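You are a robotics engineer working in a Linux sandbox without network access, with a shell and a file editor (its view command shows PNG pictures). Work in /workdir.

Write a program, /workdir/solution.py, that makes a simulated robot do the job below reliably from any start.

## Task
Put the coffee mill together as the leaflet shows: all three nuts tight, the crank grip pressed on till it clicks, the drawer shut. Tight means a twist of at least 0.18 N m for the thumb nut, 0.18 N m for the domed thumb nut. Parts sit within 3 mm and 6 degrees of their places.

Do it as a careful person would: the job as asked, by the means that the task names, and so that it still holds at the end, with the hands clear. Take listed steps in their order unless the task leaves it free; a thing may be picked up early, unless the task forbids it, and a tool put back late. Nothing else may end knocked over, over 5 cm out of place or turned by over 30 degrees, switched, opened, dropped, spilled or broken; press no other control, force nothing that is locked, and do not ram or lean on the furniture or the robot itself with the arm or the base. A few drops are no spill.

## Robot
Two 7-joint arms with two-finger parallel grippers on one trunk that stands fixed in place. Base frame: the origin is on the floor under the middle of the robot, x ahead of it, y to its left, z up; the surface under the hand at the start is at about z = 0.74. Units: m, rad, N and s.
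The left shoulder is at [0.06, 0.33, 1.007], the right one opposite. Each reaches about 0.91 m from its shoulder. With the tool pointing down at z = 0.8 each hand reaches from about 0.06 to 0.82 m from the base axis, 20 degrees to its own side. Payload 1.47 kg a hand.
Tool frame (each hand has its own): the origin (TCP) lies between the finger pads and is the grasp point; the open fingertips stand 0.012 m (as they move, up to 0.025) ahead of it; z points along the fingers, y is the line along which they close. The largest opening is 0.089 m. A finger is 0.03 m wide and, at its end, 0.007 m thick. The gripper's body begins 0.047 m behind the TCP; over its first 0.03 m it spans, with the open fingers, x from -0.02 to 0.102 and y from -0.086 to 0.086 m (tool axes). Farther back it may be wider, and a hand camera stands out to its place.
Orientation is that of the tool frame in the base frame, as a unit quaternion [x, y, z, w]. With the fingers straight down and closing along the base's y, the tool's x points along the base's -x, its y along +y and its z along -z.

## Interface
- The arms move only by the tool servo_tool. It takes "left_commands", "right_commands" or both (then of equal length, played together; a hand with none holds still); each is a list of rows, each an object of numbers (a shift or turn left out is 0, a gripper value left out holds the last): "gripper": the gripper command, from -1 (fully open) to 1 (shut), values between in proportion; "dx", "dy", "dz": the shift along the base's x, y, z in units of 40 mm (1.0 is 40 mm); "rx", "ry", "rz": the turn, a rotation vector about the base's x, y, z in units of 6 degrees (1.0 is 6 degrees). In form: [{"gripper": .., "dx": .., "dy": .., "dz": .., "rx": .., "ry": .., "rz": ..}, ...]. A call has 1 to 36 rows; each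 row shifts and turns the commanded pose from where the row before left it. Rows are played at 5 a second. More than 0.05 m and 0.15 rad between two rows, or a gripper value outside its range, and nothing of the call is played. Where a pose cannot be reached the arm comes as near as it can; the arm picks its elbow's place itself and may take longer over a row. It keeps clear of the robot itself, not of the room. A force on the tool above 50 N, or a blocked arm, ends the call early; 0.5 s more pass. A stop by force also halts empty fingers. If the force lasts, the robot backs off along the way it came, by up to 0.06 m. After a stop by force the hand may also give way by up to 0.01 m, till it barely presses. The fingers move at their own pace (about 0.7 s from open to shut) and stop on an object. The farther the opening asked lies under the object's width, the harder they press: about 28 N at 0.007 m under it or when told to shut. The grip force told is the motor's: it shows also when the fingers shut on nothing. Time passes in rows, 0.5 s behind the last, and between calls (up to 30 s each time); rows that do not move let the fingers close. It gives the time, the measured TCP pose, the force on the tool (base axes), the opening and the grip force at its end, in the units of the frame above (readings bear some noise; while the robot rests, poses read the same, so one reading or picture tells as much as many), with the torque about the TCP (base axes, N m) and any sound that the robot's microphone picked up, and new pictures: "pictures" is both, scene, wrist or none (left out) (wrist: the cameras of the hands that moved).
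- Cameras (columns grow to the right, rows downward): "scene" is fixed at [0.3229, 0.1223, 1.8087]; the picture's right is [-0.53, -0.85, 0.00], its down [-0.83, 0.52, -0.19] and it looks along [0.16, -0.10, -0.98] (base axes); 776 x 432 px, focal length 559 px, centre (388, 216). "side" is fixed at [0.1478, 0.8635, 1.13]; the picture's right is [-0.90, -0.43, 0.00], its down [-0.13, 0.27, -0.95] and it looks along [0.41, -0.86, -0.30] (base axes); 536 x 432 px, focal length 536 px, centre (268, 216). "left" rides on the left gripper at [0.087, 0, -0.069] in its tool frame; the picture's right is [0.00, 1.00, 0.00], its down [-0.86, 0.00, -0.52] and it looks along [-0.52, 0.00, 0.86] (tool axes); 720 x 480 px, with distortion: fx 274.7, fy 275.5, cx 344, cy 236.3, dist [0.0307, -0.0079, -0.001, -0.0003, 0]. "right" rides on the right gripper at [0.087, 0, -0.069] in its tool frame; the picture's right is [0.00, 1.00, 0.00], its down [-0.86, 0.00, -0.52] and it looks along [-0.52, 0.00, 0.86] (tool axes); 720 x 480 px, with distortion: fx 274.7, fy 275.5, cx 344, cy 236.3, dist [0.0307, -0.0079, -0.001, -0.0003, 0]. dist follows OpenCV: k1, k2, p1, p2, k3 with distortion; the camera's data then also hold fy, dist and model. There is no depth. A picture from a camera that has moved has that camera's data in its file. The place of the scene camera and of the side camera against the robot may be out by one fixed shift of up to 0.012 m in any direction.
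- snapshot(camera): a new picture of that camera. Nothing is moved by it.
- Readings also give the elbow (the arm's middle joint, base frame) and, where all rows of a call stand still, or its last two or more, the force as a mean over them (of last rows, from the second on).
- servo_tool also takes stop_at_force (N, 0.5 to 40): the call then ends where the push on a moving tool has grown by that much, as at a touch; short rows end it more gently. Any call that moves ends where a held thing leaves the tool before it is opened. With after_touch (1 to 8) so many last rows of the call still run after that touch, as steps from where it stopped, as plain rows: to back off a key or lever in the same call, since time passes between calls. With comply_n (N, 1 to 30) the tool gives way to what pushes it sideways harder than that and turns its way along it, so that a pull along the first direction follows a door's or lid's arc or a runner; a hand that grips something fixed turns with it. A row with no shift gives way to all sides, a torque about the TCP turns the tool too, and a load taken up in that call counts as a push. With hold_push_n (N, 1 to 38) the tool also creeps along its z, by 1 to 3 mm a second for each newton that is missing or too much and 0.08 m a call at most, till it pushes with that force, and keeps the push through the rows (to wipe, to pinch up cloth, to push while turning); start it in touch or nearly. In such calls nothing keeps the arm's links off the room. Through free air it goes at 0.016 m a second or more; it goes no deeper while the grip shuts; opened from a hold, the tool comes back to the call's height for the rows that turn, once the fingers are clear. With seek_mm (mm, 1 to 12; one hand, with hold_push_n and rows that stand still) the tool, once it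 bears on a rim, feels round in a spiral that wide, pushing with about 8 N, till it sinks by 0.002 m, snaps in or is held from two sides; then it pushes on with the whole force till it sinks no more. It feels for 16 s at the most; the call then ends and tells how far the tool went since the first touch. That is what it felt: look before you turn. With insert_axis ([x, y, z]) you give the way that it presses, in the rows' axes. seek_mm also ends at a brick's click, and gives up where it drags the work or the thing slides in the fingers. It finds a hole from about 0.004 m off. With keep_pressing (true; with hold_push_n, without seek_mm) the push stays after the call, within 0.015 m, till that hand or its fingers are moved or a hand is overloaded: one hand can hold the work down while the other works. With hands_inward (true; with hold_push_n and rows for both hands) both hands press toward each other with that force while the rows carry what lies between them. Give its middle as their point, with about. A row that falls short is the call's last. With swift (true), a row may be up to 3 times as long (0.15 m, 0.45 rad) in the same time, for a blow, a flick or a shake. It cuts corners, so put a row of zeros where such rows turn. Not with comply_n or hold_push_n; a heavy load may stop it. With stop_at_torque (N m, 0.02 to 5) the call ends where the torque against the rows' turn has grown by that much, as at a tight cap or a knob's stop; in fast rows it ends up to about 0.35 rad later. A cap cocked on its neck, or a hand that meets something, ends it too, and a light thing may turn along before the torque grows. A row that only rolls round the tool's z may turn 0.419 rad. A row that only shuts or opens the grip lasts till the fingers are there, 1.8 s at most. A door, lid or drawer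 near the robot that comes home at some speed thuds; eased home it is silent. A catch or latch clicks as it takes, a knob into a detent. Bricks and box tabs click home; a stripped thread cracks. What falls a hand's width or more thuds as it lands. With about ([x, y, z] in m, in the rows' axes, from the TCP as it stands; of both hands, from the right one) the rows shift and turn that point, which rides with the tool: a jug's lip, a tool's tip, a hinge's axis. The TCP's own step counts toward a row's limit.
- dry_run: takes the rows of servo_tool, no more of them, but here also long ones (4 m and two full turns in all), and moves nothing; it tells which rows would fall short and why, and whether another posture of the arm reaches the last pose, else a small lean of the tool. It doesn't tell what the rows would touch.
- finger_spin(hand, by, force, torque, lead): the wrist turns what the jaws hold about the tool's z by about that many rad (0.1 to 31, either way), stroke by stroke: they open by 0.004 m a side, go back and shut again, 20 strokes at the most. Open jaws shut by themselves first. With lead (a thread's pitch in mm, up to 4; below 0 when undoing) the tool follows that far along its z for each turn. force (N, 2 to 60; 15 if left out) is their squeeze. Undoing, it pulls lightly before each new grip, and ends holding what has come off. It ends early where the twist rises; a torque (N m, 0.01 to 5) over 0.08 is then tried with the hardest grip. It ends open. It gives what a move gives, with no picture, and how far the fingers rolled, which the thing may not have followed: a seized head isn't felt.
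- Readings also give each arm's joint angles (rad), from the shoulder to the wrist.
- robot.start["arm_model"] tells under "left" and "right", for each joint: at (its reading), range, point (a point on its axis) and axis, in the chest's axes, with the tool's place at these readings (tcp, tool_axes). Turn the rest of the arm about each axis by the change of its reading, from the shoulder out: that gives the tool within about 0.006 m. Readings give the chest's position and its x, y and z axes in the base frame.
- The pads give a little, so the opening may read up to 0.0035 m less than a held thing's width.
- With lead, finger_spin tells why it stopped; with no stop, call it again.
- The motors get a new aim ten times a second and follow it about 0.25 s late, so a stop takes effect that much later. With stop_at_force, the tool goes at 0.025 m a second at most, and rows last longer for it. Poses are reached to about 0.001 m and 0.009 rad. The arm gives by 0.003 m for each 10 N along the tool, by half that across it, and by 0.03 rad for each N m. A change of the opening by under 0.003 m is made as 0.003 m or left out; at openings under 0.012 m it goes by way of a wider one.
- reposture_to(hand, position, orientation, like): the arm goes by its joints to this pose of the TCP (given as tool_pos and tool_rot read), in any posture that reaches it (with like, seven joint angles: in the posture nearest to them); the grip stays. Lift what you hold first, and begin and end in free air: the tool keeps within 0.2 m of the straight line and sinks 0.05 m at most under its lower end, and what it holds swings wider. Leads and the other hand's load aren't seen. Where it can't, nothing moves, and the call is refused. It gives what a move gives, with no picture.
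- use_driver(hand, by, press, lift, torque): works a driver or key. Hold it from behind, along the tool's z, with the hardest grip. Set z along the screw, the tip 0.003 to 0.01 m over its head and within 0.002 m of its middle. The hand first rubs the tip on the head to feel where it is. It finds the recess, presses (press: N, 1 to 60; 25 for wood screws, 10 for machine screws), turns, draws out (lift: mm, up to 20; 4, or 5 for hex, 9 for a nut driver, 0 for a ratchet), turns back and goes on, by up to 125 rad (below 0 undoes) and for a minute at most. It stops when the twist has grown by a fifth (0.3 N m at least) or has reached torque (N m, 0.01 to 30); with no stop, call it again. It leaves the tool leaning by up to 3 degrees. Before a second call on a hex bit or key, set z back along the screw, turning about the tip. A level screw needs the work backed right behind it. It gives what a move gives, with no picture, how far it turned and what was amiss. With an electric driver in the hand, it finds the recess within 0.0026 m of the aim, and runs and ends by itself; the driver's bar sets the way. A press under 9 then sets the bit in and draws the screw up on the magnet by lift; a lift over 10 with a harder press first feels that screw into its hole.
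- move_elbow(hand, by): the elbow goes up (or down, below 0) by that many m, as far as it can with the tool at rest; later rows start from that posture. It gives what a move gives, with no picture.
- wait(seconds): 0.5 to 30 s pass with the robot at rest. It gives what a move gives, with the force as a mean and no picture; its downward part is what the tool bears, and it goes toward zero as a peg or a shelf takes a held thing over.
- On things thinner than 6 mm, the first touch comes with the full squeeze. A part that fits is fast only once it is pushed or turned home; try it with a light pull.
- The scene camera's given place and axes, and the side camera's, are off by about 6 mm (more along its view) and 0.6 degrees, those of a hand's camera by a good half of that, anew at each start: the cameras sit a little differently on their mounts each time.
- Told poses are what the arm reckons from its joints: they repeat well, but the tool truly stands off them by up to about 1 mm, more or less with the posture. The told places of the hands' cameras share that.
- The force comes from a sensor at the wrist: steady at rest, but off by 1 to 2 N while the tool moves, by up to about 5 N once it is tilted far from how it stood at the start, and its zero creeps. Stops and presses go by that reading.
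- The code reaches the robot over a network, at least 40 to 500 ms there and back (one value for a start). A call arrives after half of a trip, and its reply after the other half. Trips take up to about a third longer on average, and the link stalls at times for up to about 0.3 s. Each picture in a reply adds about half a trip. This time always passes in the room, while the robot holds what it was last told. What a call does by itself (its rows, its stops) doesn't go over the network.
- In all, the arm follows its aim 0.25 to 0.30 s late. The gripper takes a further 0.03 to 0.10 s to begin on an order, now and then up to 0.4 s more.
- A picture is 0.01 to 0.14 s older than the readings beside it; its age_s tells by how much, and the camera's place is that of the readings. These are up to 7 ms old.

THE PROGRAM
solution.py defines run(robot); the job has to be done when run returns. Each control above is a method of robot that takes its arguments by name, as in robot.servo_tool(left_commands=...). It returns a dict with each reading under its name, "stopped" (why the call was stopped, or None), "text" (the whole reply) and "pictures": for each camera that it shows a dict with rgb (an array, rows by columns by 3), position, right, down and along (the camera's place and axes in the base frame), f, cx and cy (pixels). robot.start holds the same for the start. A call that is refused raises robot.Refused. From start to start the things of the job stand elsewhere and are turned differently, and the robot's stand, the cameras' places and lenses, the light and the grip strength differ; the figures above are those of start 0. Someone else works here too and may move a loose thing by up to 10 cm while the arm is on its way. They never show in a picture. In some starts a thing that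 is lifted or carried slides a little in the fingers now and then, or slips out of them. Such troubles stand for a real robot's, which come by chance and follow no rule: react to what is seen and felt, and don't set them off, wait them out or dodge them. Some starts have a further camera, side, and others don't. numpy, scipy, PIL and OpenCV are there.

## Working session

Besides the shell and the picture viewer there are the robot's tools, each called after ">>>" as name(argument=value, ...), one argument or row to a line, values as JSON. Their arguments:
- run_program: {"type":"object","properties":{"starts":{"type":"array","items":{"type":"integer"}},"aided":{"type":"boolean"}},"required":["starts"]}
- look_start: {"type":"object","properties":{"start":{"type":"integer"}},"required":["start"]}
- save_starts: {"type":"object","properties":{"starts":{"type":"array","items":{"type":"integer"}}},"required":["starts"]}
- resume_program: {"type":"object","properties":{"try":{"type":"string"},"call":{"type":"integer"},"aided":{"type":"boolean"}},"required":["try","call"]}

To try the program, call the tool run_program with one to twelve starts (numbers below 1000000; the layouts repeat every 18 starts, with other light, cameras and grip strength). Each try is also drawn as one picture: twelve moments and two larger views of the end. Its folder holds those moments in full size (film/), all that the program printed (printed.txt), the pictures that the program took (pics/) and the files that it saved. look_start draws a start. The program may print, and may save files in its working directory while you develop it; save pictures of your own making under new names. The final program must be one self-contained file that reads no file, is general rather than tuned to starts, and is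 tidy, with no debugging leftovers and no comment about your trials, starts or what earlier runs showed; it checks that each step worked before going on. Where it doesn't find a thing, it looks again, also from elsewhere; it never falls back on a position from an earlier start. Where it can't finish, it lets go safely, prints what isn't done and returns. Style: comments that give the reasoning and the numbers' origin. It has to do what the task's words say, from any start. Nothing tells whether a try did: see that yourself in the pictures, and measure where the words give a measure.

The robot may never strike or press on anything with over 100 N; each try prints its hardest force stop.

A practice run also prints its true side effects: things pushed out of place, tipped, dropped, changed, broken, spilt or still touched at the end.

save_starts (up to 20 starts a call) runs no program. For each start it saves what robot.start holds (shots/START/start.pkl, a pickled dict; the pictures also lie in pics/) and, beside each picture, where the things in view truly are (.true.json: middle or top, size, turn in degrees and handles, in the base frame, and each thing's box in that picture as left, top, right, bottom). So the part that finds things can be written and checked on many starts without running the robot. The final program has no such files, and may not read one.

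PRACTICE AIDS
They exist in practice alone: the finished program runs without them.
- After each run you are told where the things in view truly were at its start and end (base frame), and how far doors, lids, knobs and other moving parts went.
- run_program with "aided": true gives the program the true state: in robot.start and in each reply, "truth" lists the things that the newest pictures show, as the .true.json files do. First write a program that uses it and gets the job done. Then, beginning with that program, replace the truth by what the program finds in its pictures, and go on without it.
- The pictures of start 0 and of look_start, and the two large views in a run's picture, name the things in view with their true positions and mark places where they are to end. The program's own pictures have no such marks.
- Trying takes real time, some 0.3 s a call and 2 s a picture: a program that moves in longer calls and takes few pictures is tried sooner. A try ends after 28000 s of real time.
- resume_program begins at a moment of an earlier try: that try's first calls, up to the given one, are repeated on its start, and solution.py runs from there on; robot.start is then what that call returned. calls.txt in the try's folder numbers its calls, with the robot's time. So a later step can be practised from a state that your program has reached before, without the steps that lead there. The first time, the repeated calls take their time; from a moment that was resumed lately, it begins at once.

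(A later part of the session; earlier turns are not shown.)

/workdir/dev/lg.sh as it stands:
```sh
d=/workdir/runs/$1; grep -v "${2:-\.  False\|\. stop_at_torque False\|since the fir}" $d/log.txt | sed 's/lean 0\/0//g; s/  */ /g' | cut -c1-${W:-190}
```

>>> run_program(
  starts=[20,23,24,27,28,21,32,18],
  aided=true,
)

```text
start 20: the program ran to its end; ended at 1873 s after 911 calls; force stops 0; side effects: none; picture: runs/029_start20/film.png
truly, at the start (base frame, m): coffee mill body middle [0.66, 0.114, 0.791], turned 108.0 degrees; burr spindle middle [0.546, -0.011, 0.8], turned 163.0 degrees; ring burr middle [0.695, -0.031, 0.76], turned 13.0 degrees; red hopper middle [0.683, -0.284, 0.772], turned -91.0 degrees; white bush middle [0.747, 0.336, 0.754], turned -97.0 degrees; thrust washer middle [0.742, -0.146, 0.752], turned 116.0 degrees; crank middle [0.549, -0.136, 0.754], turned 95.0 degrees; grounds drawer middle [0.601, 0.403, 0.772], turned 104.0 degrees; thumb nut middle [0.75, 0.378, 0.756], turned 80.0 degrees; thumb nut middle [0.609, 0.301, 0.756], turned 164.0 degrees; domed thumb nut middle [0.523, -0.258, 0.751], turned -114.0 degrees; crank grip middle [0.655, -0.172, 0.765], turned 170.0 degrees; grey drying board middle [0.68, 0.349, 0.744], turned -90.0 degrees
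truly, at the end (base frame, m): coffee mill body middle [0.538, 0.139, 0.791], turned -169.0 degrees; burr spindle middle [0.538, 0.139, 0.864], turned -172.0 degrees; ring burr middle [0.538, 0.139, 0.824], turned -60.0 degrees; red hopper middle [0.538, 0.14, 0.85], turned -169.0 degrees; white bush middle [0.538, 0.14, 0.88], turned -113.0 degrees; thrust washer middle [0.538, 0.14, 0.89], turned 144.0 degrees; crank middle [0.497, 0.13, 0.903], turned -167.0 degrees; grounds drawer middle [0.534, 0.16, 0.777], turned -169.0 degrees; thumb nut middle [0.497, 0.078, 0.839], turned -104.0 degrees; thumb nut middle [0.579, 0.2, 0.839], turned -119.0 degrees; domed thumb nut middle [0.538, 0.139, 0.923], turned 123.0 degrees; crank grip middle [0.455, 0.12, 0.916], turned -157.0 degrees
Trouble: the drawer isn't shut
Trouble: the drawer isn't shut
Trouble: the drawer isn't shut
Trouble: the drawer isn't shut
Trouble: the drawer isn't shut
done

start 23: the program ran to its end; ended at 1740 s after 847 calls; force stops 0; side effects: none; picture: runs/029_start23/film.png
truly, at the start (base frame, m): coffee mill body middle [0.633, 0.224, 0.791], turned 47.0 degrees; burr spindle middle [0.464, 0.092, 0.8], turned -126.0 degrees; ring burr middle [0.658, 0.07, 0.756], turned 158.0 degrees; red hopper middle [0.589, -0.174, 0.772], turned -86.0 degrees; white bush middle [0.468, 0.368, 0.75], turned 59.0 degrees; thrust washer middle [0.556, 0.002, 0.752], turned 9.0 degrees; crank middle [0.5, -0.172, 0.764], turned -86.0 degrees; grounds drawer middle [0.521, 0.495, 0.772], turned -109.0 degrees; thumb nut middle [0.638, 0.528, 0.756], turned -110.0 degrees; thumb nut middle [0.682, 0.385, 0.752], turned -95.0 degrees; domed thumb nut middle [0.451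, -0.143, 0.752], turned 176.0 degrees; crank grip middle [0.478, -0.036, 0.765], turned 28.0 degrees; grey drying board middle [0.554, -0.086, 0.748], turned -86.0 degrees; grey drying board middle [0.572, 0.453, 0.744], turned -91.0 degrees
truly, at the end (base frame, m): coffee mill body middle [0.543, 0.197, 0.791], turned -145.0 degrees; burr spindle middle [0.543, 0.197, 0.864], turned -92.0 degrees; ring burr middle [0.544, 0.197, 0.824], turned -94.0 degrees; red hopper middle [0.544, 0.197, 0.85], turned -145.0 degrees; white bush middle [0.543, 0.197, 0.88], turned 19.0 degrees; thrust washer middle [0.543, 0.197, 0.89], turned 24.0 degrees; crank middle [0.507, 0.174, 0.903], turned -148.0 degrees; grounds drawer middle [0.531, 0.215, 0.777], turned -145.0 degrees; thumb nut middle [0.53, 0.125, 0.839], turned 128.0 degrees; thumb nut middle [0.556, 0.27, 0.839], turned -45.0 degrees; domed thumb nut middle [0.542, 0.196, 0.923], turned 144.0 degrees; crank grip middle [0.471, 0.151, 0.915], turned 60.0 degrees; grey drying board middle [0.572, 0.453, 0.744], turned -91.0 degrees
Trouble: stopped in row 16 (left hand): the held thing left the tool; the commanded pose is now the measured one
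Trouble: the nut is no longer where it was
done

start 24: the program ran to its end; ended at 760 s after 338 calls; force stops 0; side effects: none; picture: runs/029_start24/film.png
truly, at the start (base frame, m): coffee mill body middle [0.718, 0.201, 0.791], turned 15.0 degrees; burr spindle middle [0.608, 0.126, 0.754], turned 132.0 degrees; ring burr middle [0.753, 0.027, 0.757], turned -159.0 degrees; red hopper middle [0.668, -0.175, 0.772], turned -90.0 degrees; white bush middle [0.55, 0.438, 0.749], turned -93.0 degrees; thrust washer middle [0.653, -0.054, 0.752], turned 87.0 degrees; crank middle [0.519, -0.043, 0.754], turned 119.0 degrees; grounds drawer middle [0.744, 0.53, 0.772], turned -131.0 degrees; thumb nut middle [0.583, 0.374, 0.756], turned 20.0 degrees; thumb nut middle [0.691, 0.405, 0.756], turned -177.0 degrees; domed thumb nut middle [0.552, -0.143, 0.759], turned 25.0 degrees; crank grip middle [0.752, -0.063, 0.757], turned 164.0 degrees; grey drying board middle [0.64, -0.085, 0.748], turned -90.0 degrees
truly, at the end (base frame, m): coffee mill body middle [0.718, 0.201, 0.791], turned 15.0 degrees; burr spindle middle [0.718, 0.2, 0.864], turned 84.0 degrees; ring burr middle [0.718, 0.2, 0.824], turned -151.0 degrees; red hopper middle [0.718, 0.2, 0.85], turned 15.0 degrees; white bush middle [0.55, 0.438, 0.749], turned -93.0 degrees; thrust washer middle [0.653, -0.054, 0.752], turned 87.0 degrees; crank middle [0.519, -0.043, 0.754], turned 119.0 degrees; grounds drawer middle [0.744, 0.53, 0.772], turned -131.0 degrees; thumb nut middle [0.755, 0.265, 0.845], turned 51.0 degrees; thumb nut middle [0.691, 0.405, 0.756], turned -177.0 degrees; domed thumb nut middle [0.552, -0.143, 0.759], turned 25.0 degrees; crank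 grip middle [0.752, -0.063, 0.757], turned 164.0 degrees; grey drying board middle [0.663, 0.442, 0.744], turned -88.0 degrees
Trouble: the body is no longer where it was
Trouble: the left hand has no room to turn the nut
Trouble: the left hand has no room to turn the nut
Trouble: the left hand has no room to turn the nut
Trouble: the left hand has no room to turn the nut
Trouble: the left hand has no room to turn the nut
Trouble: the left hand has no room to turn the nut
gave up screw a thumb nut on

start 27: the program ran to its end; ended at 1971 s after 1001 calls; force stops 0; side effects: none; picture: runs/029_start27/film.png
truly, at the start (base frame, m): coffee mill body middle [0.547, 0.199, 0.791], turned -89.0 degrees; burr spindle middle [0.389, 0.068, 0.8], turned 18.0 degrees; ring burr middle [0.612, 0.048, 0.758], turned 160.0 degrees; red hopper middle [0.536, -0.174, 0.772], turned -90.0 degrees; white bush middle [0.493, 0.329, 0.749], turned -11.0 degrees; thrust washer middle [0.493, -0.077, 0.752], turned 87.0 degrees; crank middle [0.497, 0.017, 0.757], turned 95.0 degrees; grounds drawer middle [0.624, 0.527, 0.772], turned -151.0 degrees; thumb nut middle [0.631, 0.344, 0.751], turned 76.0 degrees; thumb nut middle [0.577, 0.404, 0.756], turned 111.0 degrees; domed thumb nut middle [0.37, -0.055, 0.751], turned -135.0 degrees; crank grip middle [0.594, -0.071, 0.765], turned -7.0 degrees; grey drying board middle [0.508, -0.084, 0.748], turned -90.0 degrees
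truly, at the end (base frame, m): coffee mill body middle [0.503, 0.188, 0.791], turned -165.0 degrees; burr spindle middle [0.503, 0.188, 0.864], turned 81.0 degrees; ring burr middle [0.503, 0.188, 0.824], turned -46.0 degrees; red hopper middle [0.503, 0.189, 0.85], turned 16.0 degrees; white bush middle [0.503, 0.189, 0.88], turned 139.0 degrees; thrust washer middle [0.503, 0.188, 0.89], turned 101.0 degrees; crank middle [0.464, 0.172, 0.903], turned -157.0 degrees; grounds drawer middle [0.498, 0.209, 0.777], turned -165.0 degrees; thumb nut middle [0.539, 0.252, 0.839], turned -37.0 degrees; thumb nut middle [0.467, 0.124, 0.839], turned -21.0 degrees; domed thumb nut middle [0.503, 0.188, 0.923], turned 158.0 degrees; crank grip middle [0.425, 0.155, 0.916], turned 7.0 degrees; grey drying board middle [0.535, 0.445, 0.744], turned -94.0 degrees; red napkin middle [0.658, -0.372, 0.761], its own corners [[0.663, -0.352, 0.741], [0.754, -0.396, 0.742], [0.721, -0.29, 0.741], [0.557, -0.334, 0.741]], 33% lying open
Trouble: stopped in row 8 (left hand): the arm was blocked (forearm on something outside); the commanded pose is now the measured one
Trouble: stopped in row 25 (right hand): the held thing left the tool; the commanded pose is now the measured one
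Trouble: the drawer doesn't go into its slot
Trouble: the drawer isn't shut
done

start 28: the program ran to its end; ended at 1079 s after 441 calls; force stops 0; side effects: none; picture: runs/029_start28/film.png
truly, at the start (base frame, m): coffee mill body middle [0.553, 0.067, 0.791], turned -103.0 degrees; burr spindle middle [0.435, -0.115, 0.809], turned -90.0 degrees; ring burr middle [0.604, -0.074, 0.756], turned 28.0 degrees; red hopper middle [0.518, -0.325, 0.772], turned -90.0 degrees; white bush middle [0.516, 0.278, 0.754], turned -176.0 degrees; thrust washer middle [0.609, -0.205, 0.744], turned -86.0 degrees; crank middle [0.396, -0.254, 0.759], turned -58.0 degrees; grounds drawer middle [0.477, 0.379, 0.772], turned 87.0 degrees; thumb nut middle [0.46, 0.172, 0.752], turned 174.0 degrees; thumb nut middle [0.433, 0.249, 0.756], turned -11.0 degrees; domed thumb nut middle [0.539, -0.189, 0.759], turned -66.0 degrees; crank grip middle [0.398, -0.162, 0.765], turned -80.0 degrees; grey drying board middle [0.49, -0.235, 0.748], turned -90.0 degrees; grey drying board middle [0.52, 0.29, 0.744], turned -90.0 degrees; coffee mill leaflet middle [0.795, -0.006, 0.873], turned -87.0 degrees
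truly, at the end (base frame, m): coffee mill body middle [0.454, 0.035, 0.791], turned -178.0 degrees; burr spindle middle [0.387, -0.365, 0.754], turned 146.0 degrees; ring burr middle [0.604, -0.074, 0.756], turned 28.0 degrees; red hopper middle [0.518, -0.325, 0.772], turned -90.0 degrees; white bush middle [0.516, 0.278, 0.754], turned -176.0 degrees; thrust washer middle [0.609, -0.205, 0.744], turned -86.0 degrees; crank middle [0.396, -0.254, 0.759], turned -58.0 degrees; grounds drawer middle [0.477, 0.379, 0.772], turned 87.0 degrees; thumb nut middle [0.46, 0.172, 0.752], turned 174.0 degrees; thumb nut middle [0.433, 0.249, 0.756], turned -11.0 degrees; domed thumb nut middle [0.539, -0.189, 0.759], turned -66.0 degrees; crank grip middle [0.398, -0.162, 0.765], turned -80.0 degrees; grey drying board middle [0.52, 0.29, 0.744], turned -90.0 degrees; grey drying board middle [0.49, -0.235, 0.748], turned -90.0 degrees; red napkin middle [0.658, -0.521, 0.761], its own corners [[0.663, -0.502, 0.741], [0.754, -0.545, 0.742], [0.722, -0.44, 0.741], [0.557, -0.484, 0.741]], 33% lying open
Trouble: the nut can't be found
Trouble: the nut can't be found
Trouble: stopped in row 4 (right hand): the held thing left the tool; the commanded pose is now the measured one
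Trouble: something is in the way of the spindle
Trouble: something is in the way of the spindle
Trouble: something is in the way of the spindle
Trouble: something is in the way of the spindle
Trouble: something is in the way of the spindle
gave up fit the spindle
Trouble: stopped in row 3 (right hand): the held thing left the tool; the commanded pose is now the measured one

start 21: the program ran to its end; ended at 2216 s after 1009 calls; force stops 0; side effects: none; picture: runs/029_start21/film.png
truly, at the start (base frame, m): coffee mill body middle [0.604, 0.097, 0.791], turned 167.0 degrees; burr spindle middle [0.464, -0.033, 0.808], turned -80.0 degrees; ring burr middle [0.577, -0.044, 0.76], turned 65.0 degrees; red hopper middle [0.541, -0.295, 0.772], turned -96.0 degrees; white bush middle [0.5, 0.443, 0.754], turned 64.0 degrees; thrust washer middle [0.575, -0.168, 0.752], turned -96.0 degrees; crank middle [0.454, -0.279, 0.764], turned -96.0 degrees; grounds drawer middle [0.625, 0.41, 0.772], turned -70.0 degrees; thumb nut middle [0.507, 0.385, 0.756], turned -12.0 degrees; thumb nut middle [0.575, 0.282, 0.756], turned -13.0 degrees; domed thumb nut middle [0.508, -0.16, 0.759], turned -100.0 degrees; crank grip middle [0.446, -0.192, 0.765], turned -10.0 degrees; grey drying board middle [0.522, -0.203, 0.748], turned -96.0 degrees; grey drying board middle [0.566, 0.366, 0.744], turned -79.0 degrees
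truly, at the end (base frame, m): coffee mill body middle [0.49, 0.117, 0.791], turned -179.0 degrees; burr spindle middle [0.49, 0.117, 0.864], turned 2.0 degrees; ring burr middle [0.491, 0.117, 0.824], turned 162.0 degrees; red hopper middle [0.491, 0.117, 0.85], turned -179.0 degrees; white bush middle [0.49, 0.117, 0.88], turned 31.0 degrees; thrust washer middle [0.49, 0.117, 0.89], turned -59.0 degrees; crank middle [0.448, 0.113, 0.903], turned -175.0 degrees; grounds drawer middle [0.49, 0.138, 0.777], turned -179.0 degrees; thumb nut middle [0.541, 0.17, 0.839], turned 1.0 degrees; thumb nut middle [0.44, 0.063, 0.839], turned -167.0 degrees; domed thumb nut middle [0.489, 0.116, 0.923], turned -99.0 degrees; crank grip middle [0.405, 0.109, 0.915], turned -36.0 degrees; grey drying board middle [0.566, 0.366, 0.744], turned -79.0 degrees; grey drying board middle [0.522, -0.203, 0.748], turned -96.0 degrees
Trouble: the drawer doesn't go into its slot
Trouble: the drawer isn't shut
Trouble: the drawer isn't shut
Trouble: the drawer isn't shut
Trouble: the drawer isn't shut
Trouble: the drawer isn't shut
gave up put the drawer in

start 32: the program ran to its end; ended at 1860 s after 847 calls; force stops 0; side effects: none; picture: runs/029_start32/film.png
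truly, at the start (base frame, m): coffee mill body middle [0.635, 0.095, 0.791], turned -80.0 degrees; burr spindle middle [0.485, -0.065, 0.809], turned -90.0 degrees; ring burr middle [0.585, -0.06, 0.76], turned -90.0 degrees; red hopper middle [0.568, -0.275, 0.772], turned -90.0 degrees; white bush middle [0.512, 0.378, 0.754], turned -91.0 degrees; thrust washer middle [0.59, -0.145, 0.752], turned -90.0 degrees; crank middle [0.634, -0.152, 0.758], turned -141.0 degrees; grounds drawer middle [0.615, 0.406, 0.772], turned 96.0 degrees; thumb nut middle [0.561, 0.317, 0.756], turned -168.0 degrees; thumb nut middle [0.627, 0.225, 0.752], turned 173.0 degrees; domed thumb nut middle [0.433, -0.132, 0.752], turned -92.0 degrees; crank grip middle [0.506, -0.172, 0.765], turned -108.0 degrees; grey drying board middle [0.54, -0.185, 0.748], turned -90.0 degrees; grey drying board middle [0.559, 0.344, 0.744], turned -93.0 degrees
truly, at the end (base frame, m): coffee mill body middle [0.459, 0.091, 0.791], turned -160.0 degrees; burr spindle middle [0.458, 0.091, 0.864], turned -45.0 degrees; ring burr middle [0.459, 0.09, 0.824], turned -62.0 degrees; red hopper middle [0.459, 0.091, 0.85], turned -160.0 degrees; white bush middle [0.458, 0.091, 0.88], turned -130.0 degrees; thrust washer middle [0.458, 0.091, 0.89], turned -10.0 degrees; crank middle [0.418, 0.077, 0.903], turned -161.0 degrees; grounds drawer middle [0.451, 0.111, 0.777], turned -160.0 degrees; thumb nut middle [0.427, 0.024, 0.839], turned 31.0 degrees; thumb nut middle [0.49, 0.157, 0.839], turned 65.0 degrees; domed thumb nut middle [0.457, 0.09, 0.923], turned -19.0 degrees; crank grip middle [0.377, 0.063, 0.914], turned -81.0 degrees; grey drying board middle [0.559, 0.344, 0.744], turned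 -93.0 degrees; grey drying board middle [0.54, -0.185, 0.748], turned -90.0 degrees
Trouble: the nut can't be found
done

start 18: the program ran to its end; ended at 1544 s after 766 calls; force stops 0; side effects: none; picture: runs/029_start18/film.png
truly, at the start (base frame, m): coffee mill body middle [0.597, 0.098, 0.791], turned 82.0 degrees; burr spindle middle [0.447, -0.031, 0.808], turned -178.0 degrees; ring burr middle [0.642, -0.049, 0.758], turned 78.0 degrees; red hopper middle [0.568, -0.275, 0.772], turned -90.0 degrees; white bush middle [0.61, 0.423, 0.754], turned 25.0 degrees; thrust washer middle [0.425, -0.2, 0.744], turned -95.0 degrees; crank middle [0.468, -0.23, 0.765], turned 92.0 degrees; grounds drawer middle [0.491, 0.403, 0.772], turned 159.0 degrees; thumb nut middle [0.636, 0.311, 0.756], turned -63.0 degrees; thumb nut middle [0.591, 0.246, 0.756], turned -65.0 degrees; domed thumb nut middle [0.446, -0.125, 0.759], turned 116.0 degrees; crank grip middle [0.509, -0.112, 0.765], turned 163.0 degrees; grey drying board middle [0.54, -0.185, 0.748], turned -90.0 degrees
truly, at the end (base frame, m): coffee mill body middle [0.477, 0.109, 0.791], turned -177.0 degrees; burr spindle middle [0.476, 0.109, 0.864], turned -178.0 degrees; ring burr middle [0.477, 0.109, 0.824], turned -145.0 degrees; red hopper middle [0.476, 0.109, 0.85], turned -177.0 degrees; white bush middle [0.476, 0.108, 0.88], turned -11.0 degrees; thrust washer middle [0.476, 0.109, 0.89], turned -125.0 degrees; crank middle [0.433, 0.106, 0.903], turned -177.0 degrees; grounds drawer middle [0.476, 0.13, 0.777], turned -177.0 degrees; thumb nut middle [0.427, 0.055, 0.839], turned 166.0 degrees; thumb nut middle [0.526, 0.163, 0.839], turned -41.0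 degrees; domed thumb nut middle [0.474, 0.108, 0.923], turned 144.0 degrees; crank grip middle [0.39, 0.103, 0.914], turned 98.0 degrees; grey drying board middle [0.57, 0.34, 0.744], turned -90.0 degrees; grey drying board middle [0.54, -0.185, 0.748], turned -90.0 degrees
done
```

```bash
cd /workdir; ls -l --time-style=full-iso runs/029_*/log.txt | awk '{print substr($7,1,8)}' | tr '\n' ' '; echo; for s in 20 21 27; do echo == $s; sh dev/lg.sh 029_start$s | sed -n '/STEP 12/,$p' | head -24 | cut -c1-150; done; echo; grep -h "seated" runs/029_*/log.txt | sed 's/lean 0\/0//g; s/  */ /g' | awk '{k=$5; m[k]=m[k]" "$6} END{for(k in m) print k,m[k]}'
```

```text
13:12:08 13:15:45 13:27:49 13:15:49 12:41:48 13:26:16 12:51:13 13:18:22 
== 20
[721 1473s] STEP 12 put the drawer in cpu 187
[727 1492s] close drawer 0.51 err [ 0.4 -0.5 -2.8] lean 1/0 yaw 0.3
[728 1492s] plan drawer l t0 s11 > l t0 s112 1+2+0
[736 1510s] picked w 3.9 F [ 0.1 0.2 -1. ]
[749 1534s] . stop_at_force True [ 0.3 0.3 -3.7] z 801.7 yaw -79 F [0.3 0.5 0.2] Tz 0.02 w 3.9
[761 1557s] . stop_at_force True [ 13. -63.6 -0.4] z 791.6 yaw -79 F [-0.1 1.3 0.5] Tz 0.01 w 0.0
[768 1572s] seated False drawer 0.42 [ 2.5 3.3 -2. ] [ 4. -1. 1.] | mill 0.36 err [ 0.1 -1.1 -0. ] yaw 0.5
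[768 1572s] TROUBLE in install_drawer the drawer isn't shut
[787 1616s] . stop_at_force True [ 12.9 -60.9 0.1] z 791.7 yaw -79 F [-0.3 1.1 0.4] Tz 0.02 w 0.0
[794 1630s] seated False drawer 0.43 [ 2.4 3.6 -2.2] [ 4. -1. 1.] | mill 0.34 err [ 0. -0.9 0.1] yaw 0.4
[794 1630s] TROUBLE in install_drawer the drawer isn't shut
[818 1676s] . stop_at_force True [ 11.8 -60.3 0.1] z 792.4 yaw -78 F [-0.6 1.4 0.5] Tz 0.01 w 0.0
[825 1689s] seated False drawer 0.47 [-0.6 1.9 -3.3] [4. 1. 0.] | mill 0.43 err [ 0.2 -1. -0.1] yaw 0.4
[825 1689s] TROUBLE in install_drawer the drawer isn't shut
[846 1742s] . stop_at_force True [ 12.1 -63.5 0.2] z 792.1 yaw -79 F [0.1 1.5 0.4] Tz -0.01 w 0.0
[853 1755s] seated False drawer 0.51 [-0.8 3.3 -4.6] [ 6. 1. -0.] | mill 0.41 err [ 0. -0.4 0.1] yaw 0.4
[853 1755s] TROUBLE in install_drawer the drawer isn't shut
[873 1797s] . stop_at_force True [ 13.5 -62.8 -0.1] z 792.3 yaw -78 F [0.3 1.4 0.3] Tz -0.03 w 0.0
[880 1811s] seated False drawer 0.42 [ 2.4 2.6 -2.1] [ 4. -1. 1.] | mill 0.40 err [ 0.2 -0.4 -0.1] yaw 0.4
[880 1811s] TROUBLE in install_drawer the drawer isn't shut
[899 1852s] . stop_at_force True [ 12.9 -60.8 0.3] z 792.0 yaw -79 F [0.2 1.7 0.1] Tz -0.05 w 0.0
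[906 1865s] seated True drawer 0.24 [-0.2 0.6 -0.7] [ 2. -0. -1.] | mill 0.41 err [ 0.2 -1. -0.1] yaw 0.4
[911 1873s] END cpu 205
== 21
[785 1786s] STEP 12 put the drawer in cpu 542
[791 1800s] close drawer 0.39 err [ 0. -0.2 -1.1] yaw -0.2
[792 1800s] plan drawer l t0 s-79 > l t0 s58 0+0+0
[801 1823s] picked w 3.9 F [-0.1 0.3 -0.1]
[806 1832s] . stop_at_force True [ 0.4 -0.3 -21.8] z 779.8 yaw -135 F [-0.4 0.4 1.3] Tz -0.02 w 3.9
[808 1834s] put [660.8 160.2 740. ] lean 0 held 0.36 [ 1.6 0.3 -4. ] [ 1.2 -1.4 0.3]
[815 1848s] close drawer 0.35 err [-0.9 -0.1 -1.6] lean 1/0 yaw -0.0
[816 1848s] plan drawer l t0 s-25 > l t0 s106 1+2+0
[827 1868s] picked w 3.9 F [ 0. 0.3 -0.1]
[837 1886s] . stop_at_force True [ 0.6 -20.5 -0.3] z 803.0 yaw -89 F [-0.2 1.2 0.1] Tz -0.1 w 3.9
[840 1890s] . stop_at_force True [ 1. -16. 0.7] z 803.5 yaw -89 F [-0.2 1.8 0.4] Tz -0.13 w 3.9
[846 1897s] . stop_at_force True [ 1. -19.3 0.2] z 803.9 yaw -88 F [0.2 0.5 0. ] Tz -0.02 w 3.9
[852 1903s] . stop_at_force True [ 0.9 -16. 0.4] z 803.3 yaw -89 F [0.1 0.7 0. ] Tz -0.03 w 3.9
[858 1910s] . stop_at_force True [ 0.8 -18.8 1.3] z 803.6 yaw -88 F [ 0.2 1.7 -0.3] Tz 0.01 w 3.9
[859 1911s] TROUBLE in install_drawer the drawer doesn't go into its slot
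[883 1966s] . stop_at_force True [ 0.1 0. -4.1] z 799.6 yaw -89 F [0.2 0.7 0.9] Tz -0.03 w 3.9
[893 1986s] . stop_at_force True [ -0.3 -65.3 0.2] z 791.8 yaw -88 F [0.3 1.4 0.9] Tz -0.02 w 0.0
[900 1999s] seated False drawer 0.36 [ 2.2 3.5 -2.1] [ 3. -0. 1.] | mill 0.33 err [ 0.4 -0. 0.2] yaw -0.3
[900 1999s] TROUBLE in install_drawer the drawer isn't shut
[917 2037s] . stop_at_force True [ 0.3 -62.4 0.4] z 792.4 yaw -88 F [0.2 1.3 0.5] Tz -0.03 w 0.0
[924 2049s] seated False drawer 0.41 [ 1. 3.9 -3. ] [6. 0. 0.] | mill 0.32 err [1.1 0.8 0.3] yaw 0.3
[924 2049s] TROUBLE in install_drawer the drawer isn't shut
[943 2088s] . stop_at_force True [ -0.1 -62.7 0.9] z 792.6 yaw -88 F [0.2 1.2 1.1] Tz -0.05 w 0.0
[950 2101s] seated False drawer 0.40 [-0.2 4.9 -3.3] [ 6. 1. -1.] | mill 0.34 err [-0.4 0.1 0.4] yaw 0.3
== 27
[877 1734s] STEP 12 put the drawer in cpu 205
[878 1739s] ! servo_tool {'hardest press of base, trunk or arm so far': '54 N', 'stops so far': 1}
[880 1744s] ! servo_tool {'hardest press of base, trunk or arm so far': '54 N', 'stops so far': 1}
[882 1749s] ! servo_tool {'hardest press of base, trunk or arm so far': '54 N', 'stops so far': 1}
[883 1749s] close drawer 0.43 err [ 0.1 -0.4 -1.6] yaw -0.0
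[884 1749s] plan drawer l t0 s97 > l t0 s110 1+2+0
[885 1760s] ! servo_tool {'hardest press of base, trunk or arm so far': '54 N', 'stops so far': 1}
[887 1762s] ! servo_tool {'hardest press of base, trunk or arm so far': '54 N', 'stops so far': 1}
[888 1763s] ! servo_tool {'hardest press of base, trunk or arm so far': '54 N', 'stops so far': 1}
[889 1764s] ! servo_tool {'hardest press of base, trunk or arm so far': '54 N', 'stops so far': 1}
[890 1767s] ! servo_tool {'hardest press of base, trunk or arm so far': '54 N', 'stops so far': 1}
[891 1768s] ! servo_tool {'hardest press of base, trunk or arm so far': '54 N', 'stops so far': 1}
[892 1769s] ! servo_tool {'hardest press of base, trunk or arm so far': '54 N', 'stops so far': 1}
[893 1770s] ! servo_tool {'hardest press of base, trunk or arm so far': '54 N', 'stops so far': 1}
[893 1770s] picked w 4.0 F [-0.3 0.7 -1.4]
[894 1772s] ! servo_tool {'hardest press of base, trunk or arm so far': '54 N', 'stops so far': 1}
[895 1776s] ! servo_tool {'hardest press of base, trunk or arm so far': '54 N', 'stops so far': 1}
[897 1778s] ! servo_tool {'hardest press of base, trunk or arm so far': '54 N', 'stops so far': 1}
[898 1778s] ! servo_tool {'hardest press of base, trunk or arm so far': '54 N', 'stops so far': 1}
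[899 1779s] ! servo_tool {'hardest press of base, trunk or arm so far': '54 N', 'stops so far': 1}
[900 1780s] ! servo_tool {'hardest press of base, trunk or arm so far': '54 N', 'stops so far': 1}
[901 1785s] ! servo_tool {'hardest press of base, trunk or arm so far': '54 N', 'stops so far': 1}
[902 1786s] ! servo_tool {'hardest press of base, trunk or arm so far': '54 N', 'stops so far': 1}
[903 1787s] ! servo_tool {'hardest press of base, trunk or arm so far': '54 N', 'stops so far': 1}

spindle  0.35 0.37 0.29 0.31 0.29 0.32 -0.02 0.30
washer  0.34 0.36 0.29 0.45 0.32 0.32
nut  0.36 0.32 0.48 0.47 0.43 0.44 0.51 0.47 0.38 0.41 0.34 0.35 0.48 0.48 -0.00 0.43 0.45 0.43 0.41 0.45 0.43 0.46 0.40 0.36 0.34 0.40 0.40 0.40 0.37 0.00 0.40 0.41
hopper  0.45 0.47 0.44 0.48 0.51 0.43 0.46
bush  0.45 0.45 0.31 0.45 0.30 0.38
ring  0.55 0.64 0.50 0.67 0.64 0.63 0.65
drawer  0.35 0.42 0.43 0.47 0.51 0.42 0.24 0.36 0.41 0.40 0.36 0.42 0.30 0.32 0.30 0.27
crank  0.50 0.52 0.45 0.49 0.45 0.45
dome  0.38 0.46 0.44 0.50 0.25 0.38 0.43 0.44 -0.01 0.00 0.39 0.41 0.40 0.42
grip  0.37 0.32 0.40 0.41 0.30 0.33 0.41 0.42 0.40 0.37 0.43 0.36
```

```bash
cd /workdir; echo == 24; sh dev/lg.sh 029_start24 | grep -v "sight held\|stop_at\|picked\|work_in" | head -24 | cut -c1-150; echo == 28;  sh dev/lg.sh 029_start28 | grep -v "sight held" | cut -c1-130 | grep -v "close nut 0.[01]\|close nut -" | head -60
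```

```text
== 24
[0 0s] STEP 0 find the parts cpu 6
[34 104s] close spindle 0.31 err [ 1.1 -0.6 0.2] lean 101/101
[41 122s] close dome 0.40 err [ 1. -0.5 -0.4] 
[50 149s] close bush 0.38 err [ 1.1 0.3 -0.8] lean 90/90
[50 149s] survey body [720. 201. 791.] | hopper [ 668. -176. 772.] | leaflet [953. 272. 871.] | big board [642. -86. 748.] | small board [665. 443. 74
[50 149s] STEP 1 stand the body ready cpu 117
[56 164s] mill [719.4 201.1] err [ 1.4 0.1 -0.1] yaw 0.2
[56 164s] STEP 2 fit the spindle cpu 118
[63 178s] close spindle 0.32 err [ 1.7 0. -0.8] lean 101/101
[64 178s] plan spindle l t30 s-83 > l t75 s110 3+7+6
[81 222s] TROUBLE in sight the body is no longer where it was
[107 290s] . seek_mm,hold_push_n,insert_axis True [-3. 4.5 -7.9] z 856.5 yaw -82 F [ 0.4 -0.3 1.5] Tz 0.0 w 9.2
[115 308s] seated True spindle 0.29 [-0.3 -0.6 -1.6] [-0. 0. 0.] | mill 0.49 err [1.3 0.6 0. ] yaw 0.0
[115 308s] STEP 3 fit the ring cpu 133
[122 323s] close ring 0.67 err [ 0.6 -0.2 -1.4] lean 11/11
[123 323s] plan ring l t34 s7 > l t45 s1 1+3+2
[145 367s] . seek_mm,hold_push_n,insert_axis True [-1.8 0.9 -5.6] z 850.6 yaw 172 F [0.7 0.1 0.3] Tz -0.02 w 50.0
[154 386s] seated True ring 0.64 [ 0.8 0.2 -0.8] [ 0. -1. -0.] | mill 0.42 err [ 1.1 -0.2 -0.1] yaw -0.1
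[154 386s] STEP 4 fit the hopper cpu 137
[163 408s] close hopper 0.51 err [ 0.7 -0.6 -0.4] yaw 179.8
[165 421s] plan hopper l t45 s-51 > l t45 s26 3+3+2
[185 459s] . about,hold_push_n,insert_axis False [-0.3 -0.4 -0.8] z 902.6 yaw -167 F [-0.6 -1.1 0.8] Tz 0.01 w 22.3
[186 460s] . about,hold_push_n,insert_axis False [-0.1 -0.4 -0.5] z 902.1 yaw -168 F [ 0.3 -1.2 -0.1] Tz 0.12 w 22.3
[187 462s] . about,hold_push_n,insert_axis False [ 0.2 -0.3 -0.1] z 902.0 yaw -168 F [-1.5 -2.4 0.2] Tz -0.11 w 22.3
== 28
[0 0s] STEP 0 find the parts cpu 6
[38 115s] close nut 0.24 err [-0.1 -0.1 -0.7] lean 90/90
[102 285s] close nut 0.26 err [-0.1 0.2 -1. ] lean 90/90
[102 285s] TROUBLE in locate the nut can't be found
[200 538s] TROUBLE in locate the nut can't be found
[247 676s] close nut 0.29 err [-0.4 0.1 -0.6] lean 90/90
[257 701s] close grip 0.38 err [-0.2 -0.1 0.1] 
[264 715s] close dome 0.43 err [-0.4 0. 0.1] 
[264 715s] survey body [552. 67. 791.] | hopper [ 517. -325. 772.] | leaflet [768. -8. 871.] | big board [ 489. -235. 748.] | smal
[264 715s] STEP 1 stand the body ready cpu 452
[270 732s] mill [552.4 67.2] err [-0.5 0.1 0. ] yaw 0.2
[271 732s] plan body l t0 s20 > l t0 s-47 0+0+1
[278 742s] picked w 46.7 F [ 0. 0.3 -8.1]
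[285 751s] . stop_at_force True [ -0.2 -0.6 -20.1] z 841.1 yaw 92 F [ 0.1 -0.1 -5.7] Tz -0.04 w 46.7
[287 754s] put [454. 34. 740.] lean 0 held 0.38 [0.7 0. 0. ] [0.4 0.1 0.4]
[292 764s] mill [453.7 35. ] err [-0.3 -0. 0.1] yaw -0.3
[292 764s] STEP 2 fit the spindle cpu 453
[298 776s] close spindle 0.37 err [-0.5 0. -1.4] 
[301 787s] plan spindle r t0 s64 > r t0 s-26 0+0+0
[310 797s] picked w 9.1 F [ 0.6 0.3 -0.8]
[311 799s] ! servo_tool {'stopped': 'stopped in row 4 (right hand): the held thing left the tool; the commanded pose is now the me
[311 799s] TROUBLE in line_up stopped in row 4 (right hand): the held thing left the tool; the commanded pose is now the measured 
[330 841s] seated False spindle -0.02 [ 5.8 -0.9 -1.8] [-0. -2. 0.] | mill 0.28 err [ 0.2 -0. -0. ] yaw -0.1
[338 863s] close spindle 0.42 err [-1.1 0. -0.2] 
[339 863s] plan spindle r t0 s65 > r t0 s1 0+0+0
[345 880s] picked w 9.1 F [0.5 0.7 0. ]
[353 889s] . stop_at_force True [ 0.4 0.7 -9.8] z 921.1 yaw -136 F [ 0. 1.3 -0.9] Tz 0.02 w 9.1
[353 889s] TROUBLE in line_up something is in the way of the spindle
[368 926s] . stop_at_force True [ 0.1 0.3 -2.6] z 842.8 yaw -90 F [0.4 0.2 0.4] Tz -0.03 w 9.1
[368 926s] TROUBLE in put something is in the way of the spindle
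[386 966s] . stop_at_force True [ 1.3 0.8 -15.1] z 916.7 yaw -169 F [0.9 0.3 0.2] Tz -0.03 w 9.1
[386 966s] TROUBLE in line_up something is in the way of the spindle
[403 1007s] . stop_at_force True [ -0.7 0.6 -12.5] z 832.0 yaw -137 F [ 1.6 -1. -1.7] Tz 0.1 w 9.1
[403 1007s] TROUBLE in put something is in the way of the spindle
[422 1046s] . stop_at_force True [ 0.7 0.2 -9.3] z 917.7 yaw -142 F [ 1.2 -1.5 -2. ] Tz 0.12 w 9.1
[422 1046s] TROUBLE in line_up something is in the way of the spindle
[422 1046s] GAVE UP it went wrong six times
[427 1054s] ! servo_tool {'stopped': 'stopped in row 3 (right hand): the held thing left the tool; the commanded pose is now the m
[427 1054s] TROUBLE in put stopped in row 3 (right hand): the held thing left the tool; the commanded pose is now the measured one
[441 1079s] END cpu 475
```

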